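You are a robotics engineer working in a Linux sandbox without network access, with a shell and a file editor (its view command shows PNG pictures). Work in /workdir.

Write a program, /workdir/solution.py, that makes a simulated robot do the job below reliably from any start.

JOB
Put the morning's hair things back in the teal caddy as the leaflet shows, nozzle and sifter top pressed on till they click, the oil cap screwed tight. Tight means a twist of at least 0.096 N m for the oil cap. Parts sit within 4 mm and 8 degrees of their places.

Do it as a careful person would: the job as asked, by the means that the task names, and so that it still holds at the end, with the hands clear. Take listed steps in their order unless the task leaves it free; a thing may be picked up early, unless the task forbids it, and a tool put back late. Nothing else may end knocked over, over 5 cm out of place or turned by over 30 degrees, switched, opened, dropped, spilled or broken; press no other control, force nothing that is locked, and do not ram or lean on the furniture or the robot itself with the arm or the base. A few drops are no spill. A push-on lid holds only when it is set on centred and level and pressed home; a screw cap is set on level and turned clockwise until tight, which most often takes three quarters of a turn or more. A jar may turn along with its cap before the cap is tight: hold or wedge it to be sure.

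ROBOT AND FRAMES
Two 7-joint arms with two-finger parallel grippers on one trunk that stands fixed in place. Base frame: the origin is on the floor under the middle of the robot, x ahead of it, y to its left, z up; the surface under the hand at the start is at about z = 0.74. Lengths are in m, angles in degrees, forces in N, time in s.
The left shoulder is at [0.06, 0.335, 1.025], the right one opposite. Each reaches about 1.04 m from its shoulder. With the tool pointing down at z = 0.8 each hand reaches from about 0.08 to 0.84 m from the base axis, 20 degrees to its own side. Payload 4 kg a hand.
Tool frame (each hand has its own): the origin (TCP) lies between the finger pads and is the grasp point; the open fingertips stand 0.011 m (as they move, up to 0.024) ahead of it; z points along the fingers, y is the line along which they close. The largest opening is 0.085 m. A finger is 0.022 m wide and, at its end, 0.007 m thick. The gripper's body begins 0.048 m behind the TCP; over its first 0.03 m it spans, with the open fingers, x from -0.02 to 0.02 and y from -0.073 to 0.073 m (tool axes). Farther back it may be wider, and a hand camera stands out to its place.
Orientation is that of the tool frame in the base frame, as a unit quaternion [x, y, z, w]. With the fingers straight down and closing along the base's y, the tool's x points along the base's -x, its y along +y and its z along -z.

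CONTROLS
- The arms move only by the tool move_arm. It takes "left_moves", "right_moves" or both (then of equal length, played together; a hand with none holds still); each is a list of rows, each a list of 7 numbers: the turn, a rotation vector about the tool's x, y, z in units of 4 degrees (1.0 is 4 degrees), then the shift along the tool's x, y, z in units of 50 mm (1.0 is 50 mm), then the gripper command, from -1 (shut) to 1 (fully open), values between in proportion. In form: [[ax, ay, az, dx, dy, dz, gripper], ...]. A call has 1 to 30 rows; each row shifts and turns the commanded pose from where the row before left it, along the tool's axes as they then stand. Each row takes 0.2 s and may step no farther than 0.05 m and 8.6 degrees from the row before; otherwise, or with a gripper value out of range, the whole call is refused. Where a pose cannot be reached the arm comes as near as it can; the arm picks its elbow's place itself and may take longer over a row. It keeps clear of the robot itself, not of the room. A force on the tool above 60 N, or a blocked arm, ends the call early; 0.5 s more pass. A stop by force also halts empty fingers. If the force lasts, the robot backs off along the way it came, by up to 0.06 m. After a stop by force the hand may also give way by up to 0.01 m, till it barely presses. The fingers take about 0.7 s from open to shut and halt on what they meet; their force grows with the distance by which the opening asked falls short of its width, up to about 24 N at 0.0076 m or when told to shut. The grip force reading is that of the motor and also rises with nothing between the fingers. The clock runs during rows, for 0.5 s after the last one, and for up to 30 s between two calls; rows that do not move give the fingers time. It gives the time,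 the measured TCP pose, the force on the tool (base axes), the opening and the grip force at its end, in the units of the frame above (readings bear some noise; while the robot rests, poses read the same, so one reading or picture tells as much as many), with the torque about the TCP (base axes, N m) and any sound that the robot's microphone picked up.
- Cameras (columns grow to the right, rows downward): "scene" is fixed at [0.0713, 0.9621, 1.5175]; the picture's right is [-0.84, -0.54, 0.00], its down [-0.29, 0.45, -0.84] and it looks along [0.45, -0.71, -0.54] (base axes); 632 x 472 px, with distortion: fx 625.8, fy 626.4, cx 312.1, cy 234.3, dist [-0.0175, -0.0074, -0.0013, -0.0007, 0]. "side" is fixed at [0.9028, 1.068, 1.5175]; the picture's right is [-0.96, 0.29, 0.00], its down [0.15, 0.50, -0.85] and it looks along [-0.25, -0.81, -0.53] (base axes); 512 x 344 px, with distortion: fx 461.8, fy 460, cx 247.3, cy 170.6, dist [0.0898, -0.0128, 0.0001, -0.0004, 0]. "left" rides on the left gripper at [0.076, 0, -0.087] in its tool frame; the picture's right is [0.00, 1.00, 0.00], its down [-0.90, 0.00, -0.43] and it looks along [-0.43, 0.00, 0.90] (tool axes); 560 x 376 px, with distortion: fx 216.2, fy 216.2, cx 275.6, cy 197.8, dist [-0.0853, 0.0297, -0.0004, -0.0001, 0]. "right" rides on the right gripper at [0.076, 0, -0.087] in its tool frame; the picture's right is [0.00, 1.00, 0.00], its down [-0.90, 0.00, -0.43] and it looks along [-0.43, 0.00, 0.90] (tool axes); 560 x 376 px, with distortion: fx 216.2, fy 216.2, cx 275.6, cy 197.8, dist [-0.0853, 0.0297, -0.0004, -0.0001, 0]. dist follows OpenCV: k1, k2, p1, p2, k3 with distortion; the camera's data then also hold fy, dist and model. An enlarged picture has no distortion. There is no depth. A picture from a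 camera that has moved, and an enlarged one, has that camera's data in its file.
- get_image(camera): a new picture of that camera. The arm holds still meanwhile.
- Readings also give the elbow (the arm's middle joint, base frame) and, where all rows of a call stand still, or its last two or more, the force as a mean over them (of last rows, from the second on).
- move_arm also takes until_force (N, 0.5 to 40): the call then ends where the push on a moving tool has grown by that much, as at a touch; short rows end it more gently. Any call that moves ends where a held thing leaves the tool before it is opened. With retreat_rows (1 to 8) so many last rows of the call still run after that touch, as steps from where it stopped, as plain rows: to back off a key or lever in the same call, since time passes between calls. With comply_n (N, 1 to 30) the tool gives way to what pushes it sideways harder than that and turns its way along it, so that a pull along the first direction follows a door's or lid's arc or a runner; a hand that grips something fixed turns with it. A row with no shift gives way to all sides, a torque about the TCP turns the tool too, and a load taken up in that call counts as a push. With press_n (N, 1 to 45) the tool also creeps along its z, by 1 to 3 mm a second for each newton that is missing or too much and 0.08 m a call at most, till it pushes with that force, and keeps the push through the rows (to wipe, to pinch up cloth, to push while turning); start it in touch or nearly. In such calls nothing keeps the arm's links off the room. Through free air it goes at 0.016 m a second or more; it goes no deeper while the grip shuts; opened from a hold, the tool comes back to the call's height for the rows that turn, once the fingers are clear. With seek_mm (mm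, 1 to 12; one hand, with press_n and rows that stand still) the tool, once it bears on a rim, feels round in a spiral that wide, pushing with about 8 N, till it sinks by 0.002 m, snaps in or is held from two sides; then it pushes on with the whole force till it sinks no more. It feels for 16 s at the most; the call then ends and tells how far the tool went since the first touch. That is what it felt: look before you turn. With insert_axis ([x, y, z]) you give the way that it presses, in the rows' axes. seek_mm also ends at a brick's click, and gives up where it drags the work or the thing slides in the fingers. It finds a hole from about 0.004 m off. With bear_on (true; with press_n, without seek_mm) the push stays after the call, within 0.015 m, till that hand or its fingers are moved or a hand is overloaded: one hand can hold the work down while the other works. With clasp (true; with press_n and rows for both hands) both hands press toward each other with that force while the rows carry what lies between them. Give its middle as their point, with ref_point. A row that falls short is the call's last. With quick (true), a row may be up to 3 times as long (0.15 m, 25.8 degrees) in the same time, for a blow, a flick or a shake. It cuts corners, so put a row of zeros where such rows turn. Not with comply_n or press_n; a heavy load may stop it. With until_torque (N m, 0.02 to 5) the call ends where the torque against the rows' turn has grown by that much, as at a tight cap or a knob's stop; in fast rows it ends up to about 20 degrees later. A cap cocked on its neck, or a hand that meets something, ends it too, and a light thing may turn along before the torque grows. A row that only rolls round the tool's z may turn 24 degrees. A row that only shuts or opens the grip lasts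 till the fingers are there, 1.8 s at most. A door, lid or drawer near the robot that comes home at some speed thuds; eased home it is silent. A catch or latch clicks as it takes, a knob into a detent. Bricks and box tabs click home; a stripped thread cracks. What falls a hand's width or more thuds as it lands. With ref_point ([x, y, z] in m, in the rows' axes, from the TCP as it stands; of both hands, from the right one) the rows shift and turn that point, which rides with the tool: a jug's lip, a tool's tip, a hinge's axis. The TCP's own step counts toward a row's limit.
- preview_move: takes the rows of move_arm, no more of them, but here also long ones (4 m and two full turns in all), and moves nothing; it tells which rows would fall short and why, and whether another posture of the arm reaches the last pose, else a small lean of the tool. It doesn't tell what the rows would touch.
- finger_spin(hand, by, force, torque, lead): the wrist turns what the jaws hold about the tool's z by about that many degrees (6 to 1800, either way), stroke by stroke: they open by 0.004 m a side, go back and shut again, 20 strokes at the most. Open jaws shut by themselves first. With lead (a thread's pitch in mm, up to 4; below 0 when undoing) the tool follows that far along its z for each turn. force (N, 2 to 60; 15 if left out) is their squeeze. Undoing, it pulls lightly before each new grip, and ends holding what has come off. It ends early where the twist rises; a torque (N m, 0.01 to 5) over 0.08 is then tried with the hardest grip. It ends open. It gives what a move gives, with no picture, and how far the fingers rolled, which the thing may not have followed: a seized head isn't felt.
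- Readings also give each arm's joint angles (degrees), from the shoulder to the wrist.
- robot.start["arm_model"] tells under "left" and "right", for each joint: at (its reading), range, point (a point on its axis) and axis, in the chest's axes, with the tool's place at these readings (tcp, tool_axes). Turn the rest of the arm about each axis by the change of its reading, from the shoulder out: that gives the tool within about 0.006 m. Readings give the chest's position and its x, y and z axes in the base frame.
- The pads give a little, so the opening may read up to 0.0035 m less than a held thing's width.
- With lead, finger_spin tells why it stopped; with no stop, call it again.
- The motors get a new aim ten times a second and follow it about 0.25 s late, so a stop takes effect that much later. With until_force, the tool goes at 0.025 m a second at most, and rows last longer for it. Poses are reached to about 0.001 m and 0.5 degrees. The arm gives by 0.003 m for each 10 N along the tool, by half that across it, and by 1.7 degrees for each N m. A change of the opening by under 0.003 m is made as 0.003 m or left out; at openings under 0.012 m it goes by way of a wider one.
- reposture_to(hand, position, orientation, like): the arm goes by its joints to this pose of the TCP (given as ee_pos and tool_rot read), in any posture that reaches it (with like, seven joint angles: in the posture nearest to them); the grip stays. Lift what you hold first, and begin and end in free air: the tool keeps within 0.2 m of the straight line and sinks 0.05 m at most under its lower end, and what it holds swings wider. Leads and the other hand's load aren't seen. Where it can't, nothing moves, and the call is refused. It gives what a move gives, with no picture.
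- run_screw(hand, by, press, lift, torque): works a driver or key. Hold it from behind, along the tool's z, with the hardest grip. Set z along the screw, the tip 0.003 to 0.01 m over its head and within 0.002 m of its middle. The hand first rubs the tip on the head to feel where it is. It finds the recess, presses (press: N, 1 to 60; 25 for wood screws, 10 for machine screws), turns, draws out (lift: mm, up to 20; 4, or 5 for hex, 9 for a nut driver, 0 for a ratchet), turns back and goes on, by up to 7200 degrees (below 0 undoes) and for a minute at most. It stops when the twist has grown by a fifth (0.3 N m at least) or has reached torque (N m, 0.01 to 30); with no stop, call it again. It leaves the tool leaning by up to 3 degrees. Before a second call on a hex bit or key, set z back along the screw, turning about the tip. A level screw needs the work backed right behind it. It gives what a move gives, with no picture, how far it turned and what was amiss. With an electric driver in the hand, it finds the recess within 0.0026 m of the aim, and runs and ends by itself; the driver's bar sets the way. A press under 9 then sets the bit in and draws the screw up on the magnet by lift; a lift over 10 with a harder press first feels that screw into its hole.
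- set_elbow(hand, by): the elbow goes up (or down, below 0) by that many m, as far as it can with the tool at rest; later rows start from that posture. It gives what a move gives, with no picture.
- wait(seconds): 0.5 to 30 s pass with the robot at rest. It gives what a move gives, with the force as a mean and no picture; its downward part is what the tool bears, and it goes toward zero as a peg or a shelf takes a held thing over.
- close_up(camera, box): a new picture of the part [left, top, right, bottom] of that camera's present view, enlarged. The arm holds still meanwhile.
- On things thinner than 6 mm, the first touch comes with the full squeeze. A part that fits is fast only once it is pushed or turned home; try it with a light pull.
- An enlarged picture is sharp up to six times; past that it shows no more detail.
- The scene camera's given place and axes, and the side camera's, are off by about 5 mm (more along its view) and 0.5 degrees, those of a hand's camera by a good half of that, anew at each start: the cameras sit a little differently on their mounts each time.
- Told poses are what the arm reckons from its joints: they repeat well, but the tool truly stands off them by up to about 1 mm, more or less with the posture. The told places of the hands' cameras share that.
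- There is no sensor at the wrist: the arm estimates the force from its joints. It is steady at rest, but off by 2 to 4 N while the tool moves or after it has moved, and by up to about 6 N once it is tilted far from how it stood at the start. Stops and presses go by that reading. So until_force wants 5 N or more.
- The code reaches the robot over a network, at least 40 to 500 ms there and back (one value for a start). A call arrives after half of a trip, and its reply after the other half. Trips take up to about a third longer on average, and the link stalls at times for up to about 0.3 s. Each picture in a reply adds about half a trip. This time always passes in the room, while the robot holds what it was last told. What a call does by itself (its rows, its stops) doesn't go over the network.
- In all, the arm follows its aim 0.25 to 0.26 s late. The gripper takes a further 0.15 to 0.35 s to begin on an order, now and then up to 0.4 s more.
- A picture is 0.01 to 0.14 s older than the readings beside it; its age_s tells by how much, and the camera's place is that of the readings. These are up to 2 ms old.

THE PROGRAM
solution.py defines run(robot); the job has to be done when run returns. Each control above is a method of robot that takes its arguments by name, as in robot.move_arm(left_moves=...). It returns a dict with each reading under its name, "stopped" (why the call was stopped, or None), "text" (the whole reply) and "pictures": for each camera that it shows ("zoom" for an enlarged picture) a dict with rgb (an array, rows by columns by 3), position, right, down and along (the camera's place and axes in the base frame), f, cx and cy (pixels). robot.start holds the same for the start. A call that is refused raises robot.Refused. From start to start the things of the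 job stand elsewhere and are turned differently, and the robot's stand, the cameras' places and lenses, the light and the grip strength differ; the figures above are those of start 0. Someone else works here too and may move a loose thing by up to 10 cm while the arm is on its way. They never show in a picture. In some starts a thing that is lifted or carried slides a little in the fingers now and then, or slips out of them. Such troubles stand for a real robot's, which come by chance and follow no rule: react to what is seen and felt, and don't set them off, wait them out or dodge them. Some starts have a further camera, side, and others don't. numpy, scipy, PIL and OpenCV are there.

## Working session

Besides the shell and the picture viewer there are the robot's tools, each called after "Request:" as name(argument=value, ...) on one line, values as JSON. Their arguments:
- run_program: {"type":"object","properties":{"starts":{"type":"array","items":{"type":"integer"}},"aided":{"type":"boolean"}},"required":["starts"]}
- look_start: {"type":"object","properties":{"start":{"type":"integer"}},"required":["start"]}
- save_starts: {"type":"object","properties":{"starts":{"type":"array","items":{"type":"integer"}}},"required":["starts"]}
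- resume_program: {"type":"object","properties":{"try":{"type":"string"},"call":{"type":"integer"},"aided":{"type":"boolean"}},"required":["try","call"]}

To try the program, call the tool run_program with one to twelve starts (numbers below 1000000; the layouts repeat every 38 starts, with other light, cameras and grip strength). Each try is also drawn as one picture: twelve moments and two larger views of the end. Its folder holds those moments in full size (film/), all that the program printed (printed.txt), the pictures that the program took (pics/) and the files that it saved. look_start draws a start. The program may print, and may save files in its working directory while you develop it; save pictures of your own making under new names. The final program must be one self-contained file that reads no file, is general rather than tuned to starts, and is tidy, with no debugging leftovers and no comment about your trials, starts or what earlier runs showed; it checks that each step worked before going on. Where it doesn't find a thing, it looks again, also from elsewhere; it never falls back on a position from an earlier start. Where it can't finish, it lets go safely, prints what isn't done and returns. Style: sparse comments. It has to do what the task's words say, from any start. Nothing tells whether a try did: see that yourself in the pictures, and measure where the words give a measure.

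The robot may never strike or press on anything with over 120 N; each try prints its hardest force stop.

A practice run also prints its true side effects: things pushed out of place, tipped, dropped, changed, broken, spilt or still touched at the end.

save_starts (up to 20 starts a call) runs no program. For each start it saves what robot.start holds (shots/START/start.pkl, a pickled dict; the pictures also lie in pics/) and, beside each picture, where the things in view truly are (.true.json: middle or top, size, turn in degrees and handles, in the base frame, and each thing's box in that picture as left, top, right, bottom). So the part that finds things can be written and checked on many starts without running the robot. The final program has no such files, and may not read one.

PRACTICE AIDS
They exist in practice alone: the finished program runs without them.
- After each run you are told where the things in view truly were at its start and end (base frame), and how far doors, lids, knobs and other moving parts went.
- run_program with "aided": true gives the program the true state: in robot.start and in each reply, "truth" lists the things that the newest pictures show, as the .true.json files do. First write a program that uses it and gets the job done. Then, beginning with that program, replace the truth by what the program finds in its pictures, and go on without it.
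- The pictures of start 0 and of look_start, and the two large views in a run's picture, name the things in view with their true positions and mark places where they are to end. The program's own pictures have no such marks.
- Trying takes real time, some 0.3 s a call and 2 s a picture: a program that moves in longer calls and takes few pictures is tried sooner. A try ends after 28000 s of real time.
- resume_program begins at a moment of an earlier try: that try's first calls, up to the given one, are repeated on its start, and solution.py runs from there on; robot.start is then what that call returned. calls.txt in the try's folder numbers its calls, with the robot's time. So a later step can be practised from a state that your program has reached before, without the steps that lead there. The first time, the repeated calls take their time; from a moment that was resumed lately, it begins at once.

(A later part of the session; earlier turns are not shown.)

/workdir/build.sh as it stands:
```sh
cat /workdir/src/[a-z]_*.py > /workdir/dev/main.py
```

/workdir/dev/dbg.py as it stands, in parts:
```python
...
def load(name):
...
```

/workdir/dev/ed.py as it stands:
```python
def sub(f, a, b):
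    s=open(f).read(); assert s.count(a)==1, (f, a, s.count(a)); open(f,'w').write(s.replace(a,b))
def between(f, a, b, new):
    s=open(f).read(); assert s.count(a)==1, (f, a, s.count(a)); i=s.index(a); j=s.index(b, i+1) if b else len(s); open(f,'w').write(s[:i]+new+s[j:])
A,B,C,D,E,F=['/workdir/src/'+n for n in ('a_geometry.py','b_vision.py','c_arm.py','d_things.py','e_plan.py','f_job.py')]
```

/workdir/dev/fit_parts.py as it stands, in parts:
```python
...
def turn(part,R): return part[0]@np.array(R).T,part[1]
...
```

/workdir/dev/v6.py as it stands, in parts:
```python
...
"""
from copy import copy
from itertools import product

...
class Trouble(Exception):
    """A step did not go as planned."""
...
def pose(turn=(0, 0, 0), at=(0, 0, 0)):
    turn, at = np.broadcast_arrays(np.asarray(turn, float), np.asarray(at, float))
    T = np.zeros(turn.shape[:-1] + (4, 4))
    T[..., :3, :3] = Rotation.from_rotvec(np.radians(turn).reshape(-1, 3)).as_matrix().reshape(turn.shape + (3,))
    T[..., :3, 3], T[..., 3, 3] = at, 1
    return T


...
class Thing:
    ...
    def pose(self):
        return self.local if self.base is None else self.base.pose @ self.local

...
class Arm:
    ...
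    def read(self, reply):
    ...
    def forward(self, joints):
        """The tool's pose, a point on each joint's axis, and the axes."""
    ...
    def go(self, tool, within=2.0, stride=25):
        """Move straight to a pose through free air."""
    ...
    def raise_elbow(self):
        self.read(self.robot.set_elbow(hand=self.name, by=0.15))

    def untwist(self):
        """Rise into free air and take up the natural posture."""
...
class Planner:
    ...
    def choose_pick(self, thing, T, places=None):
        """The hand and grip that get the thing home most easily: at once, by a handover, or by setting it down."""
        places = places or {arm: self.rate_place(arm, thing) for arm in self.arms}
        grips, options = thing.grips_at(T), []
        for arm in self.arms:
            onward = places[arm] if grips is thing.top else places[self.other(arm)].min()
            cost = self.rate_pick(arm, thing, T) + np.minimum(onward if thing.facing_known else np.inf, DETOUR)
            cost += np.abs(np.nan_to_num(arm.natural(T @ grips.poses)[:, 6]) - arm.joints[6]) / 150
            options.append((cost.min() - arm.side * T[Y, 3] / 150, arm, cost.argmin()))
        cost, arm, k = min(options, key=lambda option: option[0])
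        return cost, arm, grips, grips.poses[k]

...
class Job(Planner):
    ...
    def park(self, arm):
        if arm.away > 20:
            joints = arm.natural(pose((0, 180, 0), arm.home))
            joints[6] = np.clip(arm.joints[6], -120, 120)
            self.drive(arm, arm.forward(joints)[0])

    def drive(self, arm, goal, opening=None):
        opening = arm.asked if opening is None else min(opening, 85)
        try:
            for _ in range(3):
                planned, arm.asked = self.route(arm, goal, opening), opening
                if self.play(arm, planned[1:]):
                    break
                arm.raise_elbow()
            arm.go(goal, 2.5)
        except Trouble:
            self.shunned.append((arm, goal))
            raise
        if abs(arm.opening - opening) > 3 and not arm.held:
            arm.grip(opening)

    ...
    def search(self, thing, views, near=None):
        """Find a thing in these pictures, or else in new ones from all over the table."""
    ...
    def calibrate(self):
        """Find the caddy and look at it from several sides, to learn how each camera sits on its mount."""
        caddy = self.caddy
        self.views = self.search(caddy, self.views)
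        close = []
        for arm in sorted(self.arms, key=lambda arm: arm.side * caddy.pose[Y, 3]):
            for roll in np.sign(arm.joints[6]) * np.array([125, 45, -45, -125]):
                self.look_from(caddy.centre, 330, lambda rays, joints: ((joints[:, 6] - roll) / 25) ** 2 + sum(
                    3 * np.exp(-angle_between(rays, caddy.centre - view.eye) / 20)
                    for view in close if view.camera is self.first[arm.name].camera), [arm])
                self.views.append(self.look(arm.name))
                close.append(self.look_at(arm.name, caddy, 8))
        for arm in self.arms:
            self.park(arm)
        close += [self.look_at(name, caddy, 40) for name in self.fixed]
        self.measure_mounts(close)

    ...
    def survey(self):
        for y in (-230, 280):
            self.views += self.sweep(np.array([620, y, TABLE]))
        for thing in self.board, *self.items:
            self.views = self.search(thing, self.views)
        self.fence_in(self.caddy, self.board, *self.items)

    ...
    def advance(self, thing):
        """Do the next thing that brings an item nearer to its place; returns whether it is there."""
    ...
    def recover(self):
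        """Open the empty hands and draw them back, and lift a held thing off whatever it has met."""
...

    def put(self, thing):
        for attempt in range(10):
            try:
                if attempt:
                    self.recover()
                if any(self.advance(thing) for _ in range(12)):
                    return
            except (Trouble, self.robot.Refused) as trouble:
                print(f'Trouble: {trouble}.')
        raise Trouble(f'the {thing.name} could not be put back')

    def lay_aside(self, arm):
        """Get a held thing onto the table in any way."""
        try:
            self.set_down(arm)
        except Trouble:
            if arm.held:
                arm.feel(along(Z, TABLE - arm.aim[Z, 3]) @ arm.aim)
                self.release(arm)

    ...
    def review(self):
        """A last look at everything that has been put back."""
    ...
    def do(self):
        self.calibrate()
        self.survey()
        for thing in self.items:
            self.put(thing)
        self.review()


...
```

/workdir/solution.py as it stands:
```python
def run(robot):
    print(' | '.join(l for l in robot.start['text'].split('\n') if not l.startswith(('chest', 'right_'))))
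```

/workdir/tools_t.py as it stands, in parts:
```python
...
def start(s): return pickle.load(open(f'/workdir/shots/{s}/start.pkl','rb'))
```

```bash
cd /workdir; cat src/c_arm.py; sed -n 300,510p src/f_job.py
```

```text
# ---------------------------------------------------------------- arms

def fingertip(opening):
    """How far the fingertips stand ahead of the TCP."""
    return 24 - 57.15 + np.sqrt(57.15 ** 2 - (opening / 2 - 6) ** 2)


def hand_spheres(opening):
    """Rows of x, y, z and radius in the tool frame."""
    half, tip = opening / 2, fingertip(opening)
    side = [(x, half + 3.5, tip - back, 3.5) for x in (-7.5, 0, 7.5) for back in (3.5, 11, 18.5, 26, 33.5)]
    side += [(x, half + y, tip, 0) for x in (-11, 11) for y in (0, 7)]
    side += [(x, half + 7, tip - back, 6.5) for x in (-4.5, 4.5) for back in (21, 32)]
    side += [(x, y, z, 11) for x in (-9, 9) for y, z in (
        (half + 6, tip - 47), (half + 22, tip - 47), (half / 2 + 38, tip / 2 - 56), (half / 2 + 14, tip / 2 - 54),
        (56, -70), (52, -88), (20, -60))]
    side += [(60, 22, -148, 30)]
    body = [(0, 0, z, r) for z, r in ((-90, 42), (-135, 46), (-180, 48), (-225, 48), (-270, 48))]
    body += [(-41, 0, -93, 19), (-41, 0, -110, 19), (82, 0, -97, 22), (55, 0, -104, 16)]
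    return np.vstack([side, np.multiply(side, [1, -1, 1, 1]), body])


class Arm:
    def __init__(self, robot, name):
        self.robot, self.name = robot, name
        start, model = robot.start, robot.start['arm_model'][name]
        chest = from_axes(start['chest axes'], start['chest position'])
        self.zero = np.array(model['at'])
        self.pivots = apply(chest, 1000 * np.array(model['point']))
        self.axes = np.array(model['axis']) @ chest[:3, :3].T
        self.axes /= norm(self.axes, axis=1, keepdims=True)
        self.cross = np.cross(np.eye(3), self.axes[:, None])
        self.tool = chest @ from_axes(model['tool_axes'], model['tcp'])
        self.shoulder, self.wrist = self.pivots[1], apply(inv(self.tool), self.pivots)[5]
        self.side = np.sign(self.shoulder[Y])
        self.home = np.array([330, 340 * self.side, 1150])
        self.heard = ''
        self.read(start)
        self.aim, self.asked, self.held = self.pose, 85, None

    def read(self, reply):
        name = self.name
        turn = Rotation.from_quat(reply[name + '_tool_rot']).as_rotvec(degrees=True)
        self.pose = pose(turn, 1000 * np.array(reply[name + '_ee_pos']))
        self.joints = np.array(reply[name + '_joint angles'])
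        self.opening, self.squeeze = 1000 * reply[name + '_opening'], reply[name + '_gripper_force']
        self.force, self.torque = np.array(reply[name + '_force']), np.array(reply[name + '_wrist_torque'])
        self.stopped, self.fell_short = reply.get('stopped'), 'out of reach' in reply.get('text', '')
        self.heard += str(reply.get('heard', ''))

    @property
    def away(self):
        return norm(self.pose[:3, 3] - self.home)

    @property
    def clicked(self):
        return 'snap' in self.heard or 'click' in self.heard

    def forward(self, joints):
        """The tool's pose, a point on each joint's axis, and the axes."""
        turn = np.radians(joints - self.zero)[..., None, None]
        links = np.zeros(turn.shape[:-2] + (4, 4))
        links[..., :3, :3] = R = np.eye(3) + np.sin(turn) * self.cross + (1 - np.cos(turn)) * (self.cross @ self.cross)
        links[..., :3, 3], links[..., 3, 3] = self.pivots - (R @ self.pivots[..., None])[..., 0], 1
        for k in range(1, 7):
            links[..., k, :, :] = links[..., k - 1, :, :] @ links[..., k, :, :]
        R = links[..., :3, :3]
        return (links[..., 6, :, :] @ self.tool, (R @ self.pivots[..., None])[..., 0] + links[..., :3, 3],
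                (R @ self.axes[..., None])[..., 0])

    def newton(self, joints, goals, free, columns):
        """One step of the free joints toward the goals, and the error before it."""
        tools, pivots, axes = self.forward(joints)
        offset = (goals - tools)[..., :3, 3] / 300
        twist = np.cross(tools[..., :3, columns], goals[..., :3, columns], axis=-2).sum(-1) / min(len(columns), 2)
        moves = np.cross(axes, tools[..., None, :3, 3] - pivots) / 300
        if len(columns) == 1:
            axes = axes - axes @ tools[..., :3, Z, None] * tools[..., None, :3, Z]
        slope = np.concatenate([moves, axes], -1) * np.array(free)[:, None]
        error = np.concatenate([offset, twist], -1)
        step = slope @ np.linalg.solve(slope.swapaxes(-1, -2) @ slope + 1e-4 * np.eye(6), error[..., None])
        step = np.degrees(step[..., 0])
        return joints + step / np.maximum(1, np.abs(step).max(-1, keepdims=True) / 20), norm(error, axis=-1)

    def natural(self, goals):
        """Joint angles with the elbow on top; NaN where there are none."""
        reach = apply(goals, [self.wrist])[..., 0, :] - self.shoulder
        joints = np.tile([0., 40, 0, 70, 0, 70, 0], reach.shape[:-1] + (1,))
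        joints[..., 0] = np.degrees(np.arctan2(reach[..., Y], reach[..., X])) * self.axes[0, Z]
        for _ in range(14):
            joints, error = self.newton(joints, goals, (1, 1, 0, 1, 1, 1, 0), [Z])
        tools, _, axes = self.forward(joints)
        now, then = tools[..., :3, X], goals[..., :3, X]
        sine, cosine = np.sum(np.cross(now, then) * axes[..., 6, :], -1), np.sum(now * then, -1)
        joints[..., 6] = np.degrees(np.arctan2(sine, cosine))
        found = (error < 2e-3) & (np.sum(tools[..., :3, Z] * goals[..., :3, Z], -1) > 0)
        return np.where(found[..., None], joints, np.nan)

    def follow(self, tools):
        """The joint angles that the arm is expected to take along a path."""
        joints, path = self.joints, []
        for tool in tools:
            for _ in range(3):
                joints = self.newton(joints, tool, (1,) * 7, [X, Y, Z])[0]
            path.append(joints)

    @staticmethod
    def strain(joints):
        """A cost that grows near the joints' limits and near a straight elbow or wrist."""
        limits = np.array([[-130, -60, -140, 9, -140, 14, -163], [130, 110, 140, 139, 140, 112, 163]])
        easy = np.array([[-100, -40, -110, 52, -100, 34, -123], [100, 90, 110, 119, 100, 92, 123]])
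        excess = ((joints[..., None, :] - easy) / (limits - easy)).max(-2).clip(0)
        return np.where((excess < 1).all(-1), np.sum((3 * excess) ** 2, -1), np.inf)

    def spheres(self, joints=None, opening=None, tools=None, load=True):
        """Centres and radii that cover the arm, the hand and what it holds."""
        modelled, pivots, _ = self.forward(self.joints if joints is None else joints)
        if tools is None:
            tools = self.pose if joints is None else modelled
        hand = hand_spheres(self.opening if opening is None else opening)
        if self.held and load:
            skin = apply(self.held.local, self.held.skin)
            hand = np.vstack([hand, np.c_[skin, np.zeros(len(skin))]])
        share = np.linspace(0, 1, 7)[:, None]
        links = [pivots[..., [a], :] * (1 - share) + pivots[..., [b], :] * share for a, b in ((1, 3), (3, 5))]
        return np.concatenate([apply(tools, hand[:, :3]), *links], -2), np.r_[hand[:, 3], np.full(14, 55)]

    def send(self, steps, **options):
        command = self.asked / 42.5 - 1
        rows = [[*map(float, turn_of(step) / 4), *map(float, step[:3, 3] / 50), float(command)] for step in steps]
        self.read(self.robot.move_arm(**{self.name + '_moves': rows}, **options))

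    def move(self, tools, stride=45, **options):
        """Pass through the poses. The robot keeps its own commanded pose, which aim keeps track of."""
        path = [self.aim]
        for tool in tools:
            distance, angle = apart(path[-1], tool)
            count = 1 + int(max(distance / stride, angle / 8.4))
            path += list(blend(path[-1], tool, np.arange(1, count + 1) / count))
        steps = inv(path[:-1]) @ path[1:]
        for k in range(0, len(steps), 30):
            self.send(steps[k:k + 30], **options)
            if self.stopped or self.fell_short:
                break
        astray = self.stopped or self.fell_short or np.dot((1, 2), apart(path[-1], self.pose)) > 15
        self.aim = self.pose if astray else blend(path[-1], self.pose, 0.4)
        self.check_hold()

    def go(self, tool, within=2.0, stride=25):
        """Move straight to a pose through free air."""
        for _ in range(3):
            distance, angle = apart(self.pose, tool)
            if distance < within and angle < within / 2.5 + 0.2:
                return
            self.move([tool], stride)
            missing = (tool - self.pose)[:3, 3]
            if self.stopped or norm(missing) > 3 and self.force @ missing < -5 * norm(missing):
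                break
        distance, angle = apart(self.pose, tool)
        if distance > 3 or angle > 2:
            raise Trouble(f'the {self.name} hand did not get where it was sent')

    def feel(self, tool, force=8, stride=10):
        """Move straight toward a pose until something is touched; returns how far short it ended."""
        self.move([tool], stride, until_force=force)
        return apart(self.pose, tool)[0]

    def press(self, force, seek=0):
        """Press straight down, feeling round within the width to seek, and ease off; returns the height reached."""
        down, options = [*map(float, -self.pose[Z, :3])], {'seek_mm': int(seek)} if seek else {}
        self.send([np.eye(4)] * 10, press_n=force, insert_axis=down, **options)
        height = self.pose[Z, 3]
        if self.force[Z] > 6:
            self.send([np.eye(4)] * 5, press_n=3, insert_axis=down)
        self.aim = self.pose
        return height

    def snap_in(self):
        """Press a gripped push-on part home. One that has gone in askew comes straight when the fingers let it."""
        for _ in range(3):
            self.press(26)
            if self.clicked:
                break
            self.grip(self.width + 5)
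            self.grip(0)

    def grip(self, opening):
        self.asked = np.clip(opening, 0, 85)
        self.send([np.eye(4)])

    def rest(self):
        self.read(self.robot.wait(seconds=0.5))

    def raise_elbow(self):
        self.read(self.robot.set_elbow(hand=self.name, by=0.15))

    def untwist(self):
        """Rise into free air and take up the natural posture."""
        self.move([along(Z, max(0, 1000 - self.aim[Z, 3])) @ self.aim], 25)
        turn, like = Rotation.from_matrix(self.pose[:3, :3]).as_quat(), np.nan_to_num(self.natural(self.pose))
        self.read(self.robot.reposture_to(hand=self.name, position=(self.pose[:3, 3] / 1000).tolist(),
                                          orientation=turn.tolist(), like=like.tolist()))
        self.aim = self.pose
        self.check_hold()

    def let_go(self):
        thing, self.held = self.held, None
        thing.ride_on(None)

    def check_hold(self):
        if self.held and (self.opening < self.width - 4.5 or 'left the' in str(self.stopped)):
            thing = self.held
            thing.lost = thing.fallen = True
            self.let_go()
            raise Trouble(f'the {thing.name} slipped out of the fingers')
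        angles = np.arange(0, 360, 2)
        spin, z = grid(angles, np.arange(57, 77.5))
        outward = np.c_[np.sin(np.radians(spin)), -np.cos(np.radians(spin)), np.zeros(len(z))]
        points = apply(shaker.pose, 21 * outward + np.outer(z, (0, 0, 1)))
        ink, weight = np.zeros((2, len(z)))
        for view in views:
            facing = np.cos(np.radians(angle_between(outward @ shaker.pose[:3, :3].T, view.eye - points)))
            seen = (facing > 0.2) & view.visible(points, self.around(shaker))
            red, green, _ = (view.at(view.rgb, view.project(points)) / view.camera.white + 10).T
            share = seen * (facing - 0.2) * min(view.scale(shaker.centre), 2) ** 2
            ink, weight = ink + share * np.clip((red / green - 1.12) / 0.12, 0, 1), weight + share
        ink, weight = (values.reshape(len(angles), -1).mean(1) for values in (ink / (weight + 0.005), weight))
        peak = angles[gaussian_filter1d(ink, 6, mode='wrap').argmax()]
        offsets = wrap(angles - peak)
        near = np.abs(offsets) < 29
        found = ink[near].mean() > 0.2
        shaker.facing_known = found and weight[near].min() > 0.25
        turn = (peak + np.average(offsets[near], weights=ink[near]) if found
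                else angles[gaussian_filter1d(weight, 15, mode='wrap').argmin()])
        shaker.pose = shaker.pose @ about(Z, turn)

    def find_front(self, thing):
        """Look at a printed thing from the side until its print has been read."""
        read, views = self.read_label if thing.step else self.read_print, []
        if not thing.placed:
            read(thing, [self.look_at(name, thing, 20) for name in self.fixed])
        for _ in range(4):
            fronts = -(thing.pose @ about(Z, np.arange(0, 360, thing.step or 360)))[:, :3, Y]
            arm = self.look_from(thing.centre, 210, lambda rays, joints: (
                25 * np.maximum((rays @ fronts.T).min(1) + 0.6, 0)
                + sum(6 * np.exp(-angle_between(rays, thing.centre - view.eye) / 20) for view in views)))
            before = thing.centre
            if not thing.placed:
                self.notice([self.look(arm.name), self.look('scene')])
            views = views * int(norm(thing.centre - before) < 5) + [self.look_at(arm.name, thing, 20)]
            if thing.placed:
                thing.pose = fit(views[-1:], thing, thing.pose, (1, 1, 0.5, 0.2, 0.2, 1), others=self.around(thing))
            else:
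                self.measure(thing, views[-2:])
            read(thing, views)
            if thing.facing_known:
                return

    def measure_turn(self, thing):
        """Find how a thing is turned in its seat by looking down along it."""
        top = (thing.pose @ along(Z, thing.height))[:3, 3]
        arm = self.look_from(top, 170, lambda rays, joints: angle_between(rays, [0, 0, -1]) / 3)
        views = [self.look_at(name, thing) for name in (arm.name, *self.fixed)]
        thing.pose = fit(views, thing, thing.pose, (0.7, 0.7, 0.5, 0.7, 0.7, 6), thing.pose, self.around(thing))

    def views_of_held(self, arm, view=None):
        names = self.fixed + [self.other(arm).name] * int(self.other(arm).away > 60)
        return [view or self.look_at(arm.name, arm.held)] + [self.look_at(name, arm.held, 35) for name in names]

    def measure_held(self, arm, views):
        """Fit the held thing between the pads; returns how far it has slid, which the pictures must show clearly."""
        thing, others, before = arm.held, self.around(arm.held), arm.held.pose
        down = arm.pose[:3, Y] * arm.pose[Z, Y] - [0, 0, 1]
        sunk = max(pose(at=np.outer(range(0, 32, 2), down)) @ before,
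                   key=lambda T: edge_match(views, thing, T, others, slack=1))
        starts = [(before, 1, 0), (before, 4, 0.05), (sunk, 2, 0.1)]
        if thing.misses:
            starts += [(T, 1, 0) for T in arm.pose @ about(Y, [-4, -2, 2, 4]) @ thing.local]
        trials = [(T, (s, 0.4, s, 0.4, s, 0.6), handicap) for T, s, handicap in starts]
        thing.pose = best_fit(views, thing, trials, arm.pose, others)
        return norm((thing.pose @ inv(before) @ arm.pose - arm.pose)[:3, 3])

    def measure_caddy(self):
        """Follow the caddy if it has been pushed a little; returns the pictures."""
        caddy = self.caddy
        views = [self.look_at(name, caddy, 110) for name in self.watchers()]
        trials = [(caddy.pose, (s, s, 0.3, 0.01, 0.01, s / 2), handicap) for s, handicap in ((2, 0), (7, 0.03))]
        caddy.pose = best_fit(views, caddy, trials, others=self.around(caddy))
        return views

    def measure_seat(self, thing, views):
        """Fit the caddy to the first of these close pictures, the others to the caddy, and the parent to all."""
        caddy, parent = self.caddy, thing.parent
        caddy.pose = fit(views[:1], caddy, caddy.pose, (2, 2, 0.6, 0.05, 0.05, 0.3), thing.seat, self.around(caddy))
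        if edge_match(views[:1], caddy, caddy.pose, self.around(caddy)) < 0.3:
            caddy.lost = True
            raise Trouble('the caddy is not where it was')
        for view in views[1:]:
            align(view, caddy, thing.seat[:3, 3], self.around(caddy))
        if parent is not caddy:
            T = upright(parent.pose)
            parent.pose = fit(views, parent, T, (0.6, 0.6, 0.2, 0.15, 0.15, 1), T, self.around(parent))

    # Handling

    def inspect(self, thing):
        """Look closely from above and from the hand's place before the grip; returns the hand and its grip."""
        views = []
        for _ in range(5):
            if not views and not thing.facing_known:
                self.find_front(thing)
            cost, arm, grips, grip = self.choose_pick(thing, thing.pose)
            if np.isinf(cost):
                self.make_room(thing)
                raise Trouble(f'the {thing.name} could not be gripped where it was')
            hover, opening = thing.pose @ grip @ along(Z, -grips.back), grips.width + 2 * PLAY
            if not views:
                shifts = np.array([(-65, 0, -30), (-45, 55, -30), (-45, -55, -30), (0, 75, -20), (0, -75, -20),
                                   (-65, 0, -70), (0, 75, -70), (0, -75, -70), (60, 0, -20), (0, 0, -60), (0, 0, 0)])
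                tools = hover @ pose(at=shifts)
                self.travel(arm, tools[self.rate(arm, tools, 85, [self.other(arm)], cost=np.arange(11)).argmin()], 85)
                before = thing.pose
                self.notice([self.look(arm.name), self.look('scene')])
                if thing.pose is before:
                    views = [self.look_at(arm.name, thing, 22)]
                    self.measure(thing, views)
                continue
            self.travel(arm, hover, max(opening, 70))
            views = views[:1] + [self.look_at(arm.name, thing)]
            before = thing.pose
            self.measure(thing, views)
            # The same grip serves if the thing's frame has only been turned by the measurement.
            tools = thing.pose @ grips.poses
            distance, angle = apart(before @ grip, tools)
            k = np.argmin(distance + angle)
            if grips is thing.grips_at(thing.pose) and distance[k] + angle[k] < 30:
                cost = self.rate_pick(arm, thing, thing.pose)
                if np.isfinite(cost[k]):
                    return arm, grips, grips.poses[k]
        raise Trouble(f'no good grip on the {thing.name} was found')

    def make_room(self, thing):
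        """Look again at a thing that cannot be gripped, and if need be push it into the open with shut fingers."""
        self.measure(thing, [self.look_at(self.look_from(thing.centre, 220).name, thing, 22)])
        self.fence_in(thing)
        if np.isinf(self.choose_pick(thing, thing.pose)[0]):
            arm, start, end = self.choose_push(thing)
            self.travel(arm, along(Z, 100) @ start, 0)
            arm.go(along(Z, 30) @ start)
            if arm.feel(start) < 3:
                arm.feel(end, 10)
            arm.move([along(Z, 100) @ arm.aim], 25)
            thing.lost = True

    def close_on(self, arm, thing, grips, grip):
        tool = thing.pose @ grip
        arm.asked = grips.width + 2 * PLAY
        arm.move([tool @ along(Z, -grips.back + 8)])
        arm.go(tool @ along(Z, -grips.back + 12), 0.8)
        if arm.feel(tool) > 3:
            self.shunned.append((arm, tool))
            raise Trouble(f'the fingers met something on their way to the {thing.name}')
        arm.grip(0)
        if abs(arm.opening - grips.width) > 4:
            thing.lost = not thing.placed
            raise Trouble(f'the fingers did not close on the {thing.name}')
        arm.grips, arm.width = grips, arm.opening

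    def take(self, arm, thing):
        """From now on the thing rides between the pads, which have centred it."""
        thing.ride_on(arm)
        arm.held = thing
        gripped = 0, 0, np.clip(inv(thing.local)[Z, 3], 0, thing.height)
        thing.local = along(Y, -apply(thing.local, [gripped])[0, Y]) @ thing.local

    def pick(self, thing):
        arm, grips, grip = self.inspect(thing)
        lift = self.lift(thing, thing.pose)
        self.close_on(arm, thing, grips, grip)
        self.take(arm, thing)
        gripped = arm.aim
        arm.move(along(Z, [4, lift]) @ gripped, 15)
        if self.measure_held(arm, self.views_of_held(arm)) > 8:
            arm.feel(gripped, 6)
            self.release(arm)
            thing.lost = True
            raise Trouble(f'the {thing.name} slid in the fingers')

    def release(self, arm):
        width, back = arm.grips.width, arm.grips.back
        if arm.held:
            arm.let_go()
        arm.grip(width + 2 * PLAY)
        arm.move([arm.aim @ along(Z, -8), arm.aim @ along(Z, -back)], 25)

    def set_down(self, arm):
        thing = arm.held
        self.measure_held(arm, self.views_of_held(arm))
        # Of the ways in which it can rest, take the one that keeps the tool most nearly upright.
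        rests = np.vstack([rests[0] @ about(Z, np.arange(0, 360, thing.step or 5)) for rests in thing.rests])
        rest = rests[(rests @ inv(thing.local))[:, Z, Z].argmin()]
        # Where the fingers stand out below it, it has to fall the last bit.
        hand = hand_spheres(arm.opening)
        fall = max(0, TABLE + 2 - np.min(apply(rest @ inv(thing.local), hand[:, :3])[:, Z] - hand[:, 3]))
        T = self.choose_stand(arm, thing, rest, fall)
        self.travel(arm, along(Z, 25 + fall) @ T @ inv(thing.local))
        self.measure_held(arm, self.views_of_held(arm))
        arm.feel(along(Z, fall or -3) @ T @ inv(thing.local), 6)
        self.release(arm)
        thing.pose = T

    def hand_over(self, giver, tool, grip):
        thing, taker = giver.held, self.other(giver)
        self.travel(giver, tool)
        views = self.views_of_held(giver)
        self.measure_held(giver, views)
        self.drive(taker, thing.pose @ grip @ along(Z, -thing.top.back), max(thing.top.width + 2 * PLAY, 50))
        views = [self.look_at(taker.name, thing), views[0]]
        thing.pose = best_fit(views, thing, [(thing.pose, (1.5, 1.5, 1.5, 0.7, 0.7, 0.7), 0),
                                             (thing.pose, (3, 3, 3, 3, 3, 8), 0.15)])
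        if edge_match(views[:1], thing, thing.pose) < 0.25:
            thing.lost = True
            raise Trouble(f'the {thing.name} is not held as it was thought to be')
        flipped = self.other_end(thing, thing.pose, views[:1]) if thing.joint else None
        if flipped is not None:
            thing.pose = flipped
```

Request:
resume_program(try="057_start2054", call=24)

```text
start 2054: the program ran to its end; ended at 42 s after 0 calls; force stops 0; side effects: none; picture: runs/058_start2054/film.png
truly, at the start (base frame, m): hair care caddy middle [0.623, 0.164, 0.774], turned -10.0 degrees; coconut oil bottle middle [0.646, 0.316, 0.794], turned -37.0 degrees; powder shaker middle [0.675, -0.06, 0.798], turned -133.0 degrees; hair band jar middle [0.706, 0.025, 0.769], turned 176.0 degrees; small hairbrush middle [0.461, -0.139, 0.752], turned -73.0 degrees; wide-tooth comb middle [0.624, 0.458, 0.759], turned -100.0 degrees; dripper nozzle middle [0.487, 0.419, 0.748], turned 64.0 degrees; oil cap middle [0.416, 0.293, 0.762], turned 142.0 degrees; sifter top middle [0.391, 0.158, 0.75], turned -76.0 degrees; wooden rest middle [0.62, 0.436, 0.748], turned -100.0 degrees; medium heated roller middle [0.538, 0.61, 0.771], turned 90.0 degrees; caddy leaflet middle [0.877, 0.12, 0.873], turned -90.0 degrees
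truly, at the end (base frame, m): hair care caddy middle [0.623, 0.164, 0.774], turned -10.0 degrees; coconut oil bottle middle [0.646, 0.316, 0.794], turned -37.0 degrees; powder shaker middle [0.675, -0.06, 0.798], turned -133.0 degrees; hair band jar middle [0.706, 0.025, 0.769], turned 176.0 degrees; small hairbrush middle [0.461, -0.139, 0.752], turned -73.0 degrees; wide-tooth comb middle [0.624, 0.458, 0.759], turned -100.0 degrees; dripper nozzle middle [0.487, 0.419, 0.748], turned 64.0 degrees; oil cap middle [0.416, 0.293, 0.762], turned 142.0 degrees; sifter top middle [0.391, 0.158, 0.75], turned -76.0 degrees; caddy leaflet middle [0.877, 0.12, 0.873], turned -90.0 degrees; wooden rest middle [0.62, 0.436, 0.748], turned -100.0 degrees
time_s: 41.6 | left_ee_pos: [0.5287, 0.1221, 0.9676] | left_tool_rot: [-0.507, 0.856, 0.095, 0.046] | left_force: [0.4, 1.1, 1.7] | left_wrist_torque: [-0.2, 0.16, 0.07] | left_opening: 0.0852 | left_gripper_force: 0.1 | left_joint angles: [175.0, -63.3, 89.1, 73.2, 67.8, 109.9, 49.1] | left_elbow: [0.433, 0.3509, 1.2191] | left hand out of reach, approached as far as the arm can: row 4 (row 4: joint 1 at its end (1 is at the shoulder); short by 0.013 m and 3.0 degrees) | left joints allow a turn about the tool's z of: [120.0, -220.0]
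```

Request:
resume_program(try="057_start2054", call=17)

```text
start 2054: the program ran to its end; ended at 31 s after 0 calls; force stops 0; side effects: none; picture: runs/059_start2054/film.png
truly, at the start (base frame, m): hair care caddy middle [0.623, 0.164, 0.774], turned -10.0 degrees; coconut oil bottle middle [0.646, 0.316, 0.794], turned -37.0 degrees; powder shaker middle [0.675, -0.06, 0.798], turned -133.0 degrees; hair band jar middle [0.706, 0.025, 0.769], turned 176.0 degrees; small hairbrush middle [0.461, -0.139, 0.752], turned -73.0 degrees; wide-tooth comb middle [0.624, 0.458, 0.759], turned -100.0 degrees; dripper nozzle middle [0.487, 0.419, 0.748], turned 64.0 degrees; oil cap middle [0.416, 0.293, 0.762], turned 142.0 degrees; sifter top middle [0.391, 0.158, 0.75], turned -76.0 degrees; wooden rest middle [0.62, 0.436, 0.748], turned -100.0 degrees; medium heated roller middle [0.538, 0.61, 0.771], turned 90.0 degrees; caddy leaflet middle [0.877, 0.12, 0.873], turned -90.0 degrees
truly, at the end (base frame, m): hair care caddy middle [0.623, 0.164, 0.774], turned -10.0 degrees; coconut oil bottle middle [0.646, 0.316, 0.794], turned -37.0 degrees; powder shaker middle [0.675, -0.06, 0.798], turned -133.0 degrees; hair band jar middle [0.706, 0.025, 0.769], turned 176.0 degrees; small hairbrush middle [0.461, -0.139, 0.752], turned -73.0 degrees; wide-tooth comb middle [0.624, 0.458, 0.759], turned -100.0 degrees; dripper nozzle middle [0.487, 0.419, 0.748], turned 64.0 degrees; oil cap middle [0.416, 0.293, 0.762], turned 142.0 degrees; sifter top middle [0.391, 0.158, 0.75], turned -76.0 degrees
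time_s: 30.5 | left_ee_pos: [0.3303, 0.3402, 1.15] | left_tool_rot: [-0.517, 0.856, 0.0, 0.0] | left_force: [-0.7, 1.1, 0.6] | left_wrist_torque: [-0.14, -0.03, -0.06] | left_opening: 0.0852 | left_gripper_force: 0.1 | left_joint angles: [106.4, 15.1, 131.1, 94.3, -11.3, 95.7, 142.3] | left_elbow: [0.043, 0.2159, 1.4301] | right joints allow a turn about the tool's z of: [60.0, -350.0]
```

Request:
resume_program(try="057_start2054", call=18)

```text
start 2054: the program ran to its end; ended at 32 s after 0 calls; force stops 0; side effects: none; picture: runs/060_start2054/film.png
truly, at the start (base frame, m): hair care caddy middle [0.623, 0.164, 0.774], turned -10.0 degrees; coconut oil bottle middle [0.646, 0.316, 0.794], turned -37.0 degrees; powder shaker middle [0.675, -0.06, 0.798], turned -133.0 degrees; hair band jar middle [0.706, 0.025, 0.769], turned 176.0 degrees; small hairbrush middle [0.461, -0.139, 0.752], turned -73.0 degrees; wide-tooth comb middle [0.624, 0.458, 0.759], turned -100.0 degrees; dripper nozzle middle [0.487, 0.419, 0.748], turned 64.0 degrees; oil cap middle [0.416, 0.293, 0.762], turned 142.0 degrees; sifter top middle [0.391, 0.158, 0.75], turned -76.0 degrees; wooden rest middle [0.62, 0.436, 0.748], turned -100.0 degrees; medium heated roller middle [0.538, 0.61, 0.771], turned 90.0 degrees; caddy leaflet middle [0.877, 0.12, 0.873], turned -90.0 degrees
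truly, at the end (base frame, m): hair care caddy middle [0.623, 0.164, 0.774], turned -10.0 degrees; coconut oil bottle middle [0.646, 0.316, 0.794], turned -37.0 degrees; powder shaker middle [0.675, -0.06, 0.798], turned -133.0 degrees; hair band jar middle [0.706, 0.025, 0.769], turned 176.0 degrees; small hairbrush middle [0.461, -0.139, 0.752], turned -73.0 degrees; wide-tooth comb middle [0.624, 0.458, 0.759], turned -100.0 degrees; dripper nozzle middle [0.487, 0.419, 0.748], turned 64.0 degrees; oil cap middle [0.416, 0.293, 0.762], turned 142.0 degrees; sifter top middle [0.391, 0.158, 0.75], turned -76.0 degrees; wooden rest middle [0.62, 0.436, 0.748], turned -100.0 degrees
time_s: 32.3 | left_ee_pos: [0.4357, 0.3021, 1.1302] | left_tool_rot: [-0.463, 0.887, -0.001, -0.002] | left_force: [-0.2, 2.0, -0.1] | left_wrist_torque: [-0.32, 0.0, -0.02] | left_opening: 0.0852 | left_gripper_force: 0.1 | left_joint angles: [126.7, -18.4, 103.8, 83.2, 17.7, 92.2, 103.4] | left_elbow: [0.147, 0.4239, 1.4261] | left joints allow a turn about the tool's z of: [110.0, -290.0]
```

Request:
resume_program(try="057_start2054", call=19)

```text
start 2054: the program ran to its end; ended at 35 s after 0 calls; force stops 0; side effects: none; picture: runs/061_start2054/film.png
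truly, at the start (base frame, m): hair care caddy middle [0.623, 0.164, 0.774], turned -10.0 degrees; coconut oil bottle middle [0.646, 0.316, 0.794], turned -37.0 degrees; powder shaker middle [0.675, -0.06, 0.798], turned -133.0 degrees; hair band jar middle [0.706, 0.025, 0.769], turned 176.0 degrees; small hairbrush middle [0.461, -0.139, 0.752], turned -73.0 degrees; wide-tooth comb middle [0.624, 0.458, 0.759], turned -100.0 degrees; dripper nozzle middle [0.487, 0.419, 0.748], turned 64.0 degrees; oil cap middle [0.416, 0.293, 0.762], turned 142.0 degrees; sifter top middle [0.391, 0.158, 0.75], turned -76.0 degrees; wooden rest middle [0.62, 0.436, 0.748], turned -100.0 degrees; medium heated roller middle [0.538, 0.61, 0.771], turned 90.0 degrees; caddy leaflet middle [0.877, 0.12, 0.873], turned -90.0 degrees
truly, at the end (base frame, m): hair care caddy middle [0.623, 0.164, 0.774], turned -10.0 degrees; coconut oil bottle middle [0.646, 0.316, 0.794], turned -37.0 degrees; powder shaker middle [0.675, -0.06, 0.798], turned -133.0 degrees; hair band jar middle [0.706, 0.025, 0.769], turned 176.0 degrees; small hairbrush middle [0.461, -0.139, 0.752], turned -73.0 degrees; wide-tooth comb middle [0.624, 0.458, 0.759], turned -100.0 degrees; dripper nozzle middle [0.487, 0.419, 0.748], turned 64.0 degrees; oil cap middle [0.416, 0.293, 0.762], turned 142.0 degrees; sifter top middle [0.391, 0.158, 0.75], turned -76.0 degrees; wooden rest middle [0.62, 0.436, 0.748], turned -100.0 degrees
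time_s: 35.0 | left_ee_pos: [0.4359, 0.3028, 1.1304] | left_tool_rot: [-0.463, 0.886, -0.002, -0.001] | left_force: [1.0, 0.6, 0.2] | left_wrist_torque: [-0.2, 0.23, -0.02] | left_opening: 0.0852 | left_gripper_force: 0.1 | left_joint angles: [159.0, -8.7, 154.2, 82.4, 3.6, 89.8, 120.3] | left_elbow: [0.123, 0.3359, 1.4411] | left hand out of reach, approached as far as the arm can: row 1
```

Request:
resume_program(try="057_start2054", call=20)

```text
start 2054: the program ran to its end; ended at 37 s after 0 calls; force stops 0; side effects: none; picture: runs/062_start2054/film.png
truly, at the start (base frame, m): hair care caddy middle [0.623, 0.164, 0.774], turned -10.0 degrees; coconut oil bottle middle [0.646, 0.316, 0.794], turned -37.0 degrees; powder shaker middle [0.675, -0.06, 0.798], turned -133.0 degrees; hair band jar middle [0.706, 0.025, 0.769], turned 176.0 degrees; small hairbrush middle [0.461, -0.139, 0.752], turned -73.0 degrees; wide-tooth comb middle [0.624, 0.458, 0.759], turned -100.0 degrees; dripper nozzle middle [0.487, 0.419, 0.748], turned 64.0 degrees; oil cap middle [0.416, 0.293, 0.762], turned 142.0 degrees; sifter top middle [0.391, 0.158, 0.75], turned -76.0 degrees; wooden rest middle [0.62, 0.436, 0.748], turned -100.0 degrees; medium heated roller middle [0.538, 0.61, 0.771], turned 90.0 degrees; caddy leaflet middle [0.877, 0.12, 0.873], turned -90.0 degrees
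truly, at the end (base frame, m): hair care caddy middle [0.623, 0.164, 0.774], turned -10.0 degrees; coconut oil bottle middle [0.646, 0.316, 0.794], turned -37.0 degrees; powder shaker middle [0.675, -0.06, 0.798], turned -133.0 degrees; hair band jar middle [0.706, 0.025, 0.769], turned 176.0 degrees; small hairbrush middle [0.461, -0.139, 0.752], turned -73.0 degrees; wide-tooth comb middle [0.624, 0.458, 0.759], turned -100.0 degrees; dripper nozzle middle [0.487, 0.419, 0.748], turned 64.0 degrees; oil cap middle [0.416, 0.293, 0.762], turned 142.0 degrees; sifter top middle [0.391, 0.158, 0.75], turned -76.0 degrees; caddy leaflet middle [0.877, 0.12, 0.873], turned -90.0 degrees; wooden rest middle [0.62, 0.436, 0.748], turned -100.0 degrees
time_s: 37.2 | left_ee_pos: [0.6118, 0.1549, 1.004] | left_tool_rot: [-0.342, 0.94, 0.001, -0.001] | left_force: [0.2, 0.0, 0.8] | left_wrist_torque: [0.05, 0.03, -0.08] | left_opening: 0.0852 | left_gripper_force: 0.1 | left_joint angles: [175.6, -45.4, 132.6, 58.3, 31.6, 87.8, 105.6] | left_elbow: [0.357, 0.3369, 1.3231] | left joints allow a turn about the tool's z of: [80.0, -280.0]
```

```bash
cd /workdir; python - <<'E'
import pickle,glob,numpy as np
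rows=[]
for f in glob.glob('shots/*/start.pkl'):
    s=pickle.load(open(f,'rb')); n=int(f.split('/')[1])
    rows.append((n,s['left_joint angles'],s['right_joint angles'],s['left_ee_pos'],s['right_ee_pos']))
for r in sorted(rows): print(r[0],r[0]%38,np.round(r[1]).astype(int),np.round(r[2]).astype(int),np.round(r[3],2),np.round(r[4],2))
print(s['arm_model']['left']['range'])
E
grep -l reposture runs/*/calls.txt | head -20
```

```text
0 0 [  3  28 -27  78  13  77 150] [-36  29 -73  80  28  91 145] [0.52 0.16 1.02] [ 0.47 -0.27  1.09]
1 1 [-27  39 -58  79  33  79 149] [  4  19 -33  80  10  84 143] [0.55 0.29 0.99] [ 0.44 -0.13  1.08]
2 2 [  23   25   40   87  -16   74 -161] [ 20  22 -18  74   7  85 142] [0.52 0.36 1.01] [ 0.45 -0.09  1.08]
3 3 [-26  37 -71  84  35  84 135] [ -9  30 -46  76  21  83 145] [0.5  0.22 1.02] [ 0.51 -0.18  1.05]
4 4 [-14  30 -50  80  23  80 144] [-27  30 -61  88  27  77 144] [0.5  0.2  1.03] [ 0.48 -0.25  1.02]
5 5 [ 15  21 -24  74   8  86 142] [-34  32 -65  83  29  83 150] [0.45 0.1  1.09] [ 0.5  -0.3   1.04]
6 6 [ -9  27 -37  86  17  73 150] [-23  32 -63  82  29  83 140] [0.5  0.21 1.  ] [ 0.5  -0.22  1.04]
7 7 [  7  33 -30  74  16  77 143] [-38  40 -81  92  40  83 133] [0.53 0.12 1.  ] [ 0.47 -0.27  1.01]
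8 8 [-11  26 -41  81  17  80 150] [-41  34 -82  86  33  88 140] [0.5  0.21 1.04] [ 0.46 -0.28  1.06]
9 9 [  0  22 -43  80  15  83 138] [-46  30 -83  84  30  91 145] [0.44 0.12 1.07] [ 0.45 -0.3   1.09]
10 10 [  9  20 -27  84  10  78 143] [-33  34 -78  82  34  90 138] [0.44 0.12 1.05] [ 0.48 -0.25  1.07]
11 11 [  2  14 -27  88   6  80 151] [ -4  30 -40  74  19  82 144] [0.42 0.18 1.07] [ 0.52 -0.16  1.04]
12 12 [ -7  23 -30  85  12  75 156] [-23  34 -60  89  30  74 139] [0.49 0.23 1.03] [ 0.49 -0.23  0.99]
13 13 [  7  29 -44  77  20  82 130] [-39  37 -82  89  36  86 136] [0.45 0.07 1.04] [ 0.47 -0.27  1.04]
14 14 [ -4  17 -37  88  10  79 146] [-37  35 -79  86  35  86 138] [0.43 0.17 1.06] [ 0.47 -0.27  1.05]
15 15 [  7  34 -32  70  18  81 142] [-26  30 -56  82  25  81 150] [0.53 0.11 1.02] [ 0.51 -0.27  1.04]
16 16 [137 -46  82  90  46  96 127] [  7  34 -33  70  18  80 141] [0.47 0.27 1.05] [ 0.53 -0.11  1.01]
17 17 [-29  30 -60  92  27  73 144] [-13  17 -48  87  13  81 144] [0.48 0.26 0.99] [ 0.42 -0.18  1.07]
18 18 [ 39  17  -5  84   2  78 136] [-42  35 -83  88  35  88 138] [0.37 0.04 1.06] [ 0.46 -0.28  1.05]
19 19 [ 19  23 -22  72   8  86 140] [  24   29   60   85  -25   81 -144] [0.45 0.08 1.08] [ 0.51 -0.43  1.03]
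20 20 [ -4  31 -41  76  20  80 144] [  29   23   54   85  -18   81 -154] [0.52 0.17 1.03] [ 0.49 -0.39  1.05]
21 21 [-18  26 -47  84  19  78 150] [ -2  20 -40  85  13  80 142] [0.49 0.23 1.03] [ 0.44 -0.14  1.06]
22 22 [  0  32 -36  79  19  74 143] [-19  32 -58  82  28  80 140] [0.52 0.15 0.99] [ 0.5  -0.21  1.02]
23 23 [  2  34 -36  76  20  77 142] [-37  38 -81  89  38  85 135] [0.53 0.13 1.  ] [ 0.47 -0.27  1.03]
24 24 [  21   22   38   83  -14   79 -163] [  6  34 -34  73  19  78 141] [0.51 0.36 1.04] [ 0.53 -0.12  1.  ]
25 25 [ -2  21 -43  80  14  84 139] [-36  30 -74  81  29  90 144] [0.44 0.13 1.08] [ 0.47 -0.27  1.09]
26 26 [ -8  24 -34  81  13  79 154] [-35  20 -74  89  19  86 140] [0.5  0.22 1.04] [ 0.41 -0.21  1.09]
27 27 [ -2  32 -38  78  19  77 144] [ -1  20 -38  86  12  79 142] [0.52 0.16 1.01] [ 0.44 -0.14  1.05]
28 28 [  8  35 -31  73  17  76 142] [  29   33   53   83  -26   77 -154] [0.53 0.11 0.99] [ 0.54 -0.35  0.99]
29 29 [-14  27 -41  90  18  70 150] [-31  22 -72  89  21  84 138] [0.49 0.23 0.99] [ 0.41 -0.2   1.08]
30 30 [-26  24 -55  81  20  84 152] [  0  34 -40  75  21  78 141] [0.48 0.25 1.07] [ 0.53 -0.14  1.  ]
31 31 [ -5  17 -39  87  11  80 146] [ -7  19 -44  86  13  80 142] [0.43 0.17 1.06] [ 0.43 -0.16  1.06]
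32 32 [ -2  21 -22  81   8  80 160] [-28  31 -68  80  29  88 142] [0.49 0.23 1.05] [ 0.49 -0.24  1.07]
33 33 [-31  28 -60  91  24  76 148] [-11  30 -49  77  22  82 144] [0.47 0.27 1.02] [ 0.51 -0.19  1.04]
34 34 [ 12  18 -22  80   7  83 146] [-48  37 -89  91  37  88 138] [0.44 0.13 1.08] [ 0.45 -0.31  1.05]
35 35 [134 -46  76  89  46 100 127] [-13  32 -51  81  25  78 142] [0.46 0.29 1.07] [ 0.51 -0.19  1.01]
36 36 [ -6  20 -44  85  14  81 141] [-39  38 -82  90  38  85 135] [0.44 0.15 1.06] [ 0.47 -0.27  1.03]
37 37 [-11  21 -30  90  11  71 159] [  3  21 -37  81  12  82 140] [0.48 0.25 1.01] [ 0.44 -0.12  1.07]
[[-175.0, 175.0], [-126.0, 126.0], [-175.0, 175.0], [2.0, 145.0], [-175.0, 175.0], [-117.0, 117.0], [-175.0, 175.0]]
runs/023_start67/calls.txt
runs/028_start79/calls.txt
runs/048_start2019/calls.txt
runs/048_start2021/calls.txt
runs/049_start2032/calls.txt
runs/057_start2057/calls.txt
```

```bash
cd /workdir; head -20 src/a_geometry.py; PYTHONPATH=dev:$PYTHONPATH python - <<'E'
from ed import *
sub(A,"from copy import copy\n","from contextlib import suppress\nfrom copy import copy\n")
sub(C,'''    @property
    def clicked(self):''','''    @property
    def twisted(self):
        """Whether the shoulder is wound so far round that its joints will soon be at their ends."""
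        return np.abs(self.joints[[0, 2]]).max() > 115

    @property
    def clicked(self):''')
sub(C,'''        self.read(self.robot.reposture_to(hand=self.name, position=(self.pose[:3, 3] / 1000).tolist(),
                                          orientation=turn.tolist(), like=like.tolist()))
''','''        with suppress(self.robot.Refused):
            self.read(self.robot.reposture_to(hand=self.name, position=(self.pose[:3, 3] / 1000).tolist(),
                                              orientation=turn.tolist(), like=like.tolist()))
''')
sub(F,'''            self.drive(arm, arm.forward(joints)[0])
''','''            self.drive(arm, arm.forward(joints)[0])
            if arm.twisted:
                arm.untwist()
''')
sub(F,'''                    break
                arm.raise_elbow()
            arm.go(goal, 2.5)''','''                    break
                if arm.twisted:
                    arm.untwist()
                else:
                    arm.raise_elbow()
            arm.go(goal, 2.5)''')
between(F,'''    def put(self, thing):''','''    def lay_aside(self, arm):''','''    def insist(self, attempts, step, *things):
        """Carry out a step, taking it up again after trouble."""
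        for attempt in range(attempts):
            try:
                if attempt:
                    self.recover()
                return step(*things)
            except (Trouble, self.robot.Refused) as trouble:
                print(f'Trouble: {trouble}.')
        raise Trouble(f'{attempts} attempts have failed')

    def put(self, thing):
        if not any(self.advance(thing) for _ in range(12)):
            raise Trouble(f'the {thing.name} gets no nearer to its place')

''')
sub(F,'''        self.calibrate()
        self.survey()
        for thing in self.items:
            self.put(thing)
        self.review()
''','''        self.insist(4, self.calibrate)
        self.insist(3, self.survey)
        for thing in self.items:
            self.insist(10, self.put, thing)
        self.insist(3, self.review)
''')
sub(F,'''        self.views = self.search(caddy, self.views)
        close = []
''','''        for arm in self.arms:
            self.park(arm)
        self.views = self.search(caddy, self.views)
        close = []
''')
E
sh build.sh; diff dev/v6.py dev/main.py; awk 'length>120' dev/main.py; python -m pyflakes dev/main.py 2>&1 | head; cp dev/main.py solution.py; cp dev/main.py dev/v7.py
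```

```text
"""Put the hair things back in the caddy, in the order that the leaflet shows.

Lengths are in millimetres and angles in degrees. A pose is a 4x4 matrix, or a stack of them.
"""
from copy import copy
from itertools import product

import cv2
import numpy as np
from numpy.linalg import inv, norm
from scipy.ndimage import gaussian_filter1d
from scipy.optimize import least_squares
from scipy.spatial.transform import Rotation

X, Y, Z = range(3)
STAND, LIE, UPSIDE_DOWN = (0, 0), (90, 0), (180, 0)
TABLE = 740
PLAY = 8  # between each open pad and the thing
HOVER = 20  # between a carried thing and the mouth that it goes into
THREAD, FULL_RUN = 3, 720  # the oil cap's pitch, and the turn that takes it down the whole thread
4a5
> from contextlib import suppress
639a641,645
>     def twisted(self):
>         """Whether the shoulder is wound so far round that its joints will soon be at their ends."""
>         return np.abs(self.joints[[0, 2]]).max() > 115
> 
>     @property
786,787c792,794
<         self.read(self.robot.reposture_to(hand=self.name, position=(self.pose[:3, 3] / 1000).tolist(),
<                                           orientation=turn.tolist(), like=like.tolist()))
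---
>         with suppress(self.robot.Refused):
>             self.read(self.robot.reposture_to(hand=self.name, position=(self.pose[:3, 3] / 1000).tolist(),
>                                               orientation=turn.tolist(), like=like.tolist()))
1190a1198,1199
>             if arm.twisted:
>                 arm.untwist()
1199c1208,1211
<                 arm.raise_elbow()
---
>                 if arm.twisted:
>                     arm.untwist()
>                 else:
>                     arm.raise_elbow()
1304a1317,1318
>         for arm in self.arms:
>             self.park(arm)
1910,1911c1924,1926
<     def put(self, thing):
<         for attempt in range(10):
---
>     def insist(self, attempts, step, *things):
>         """Carry out a step, taking it up again after trouble."""
>         for attempt in range(attempts):
1915,1916c1930
<                 if any(self.advance(thing) for _ in range(12)):
<                     return
---
>                 return step(*things)
1919c1933,1937
<         raise Trouble(f'the {thing.name} could not be put back')
---
>         raise Trouble(f'{attempts} attempts have failed')
> 
>     def put(self, thing):
>         if not any(self.advance(thing) for _ in range(12)):
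>             raise Trouble(f'the {thing.name} gets no nearer to its place')
1947,1948c1965,1966
<         self.calibrate()
<         self.survey()
---
>         self.insist(4, self.calibrate)
>         self.insist(3, self.survey)
1950,1951c1968,1969
<             self.put(thing)
<         self.review()
---
>             self.insist(10, self.put, thing)
>         self.insist(3, self.review)
python3.13: No module named pyflakes
```

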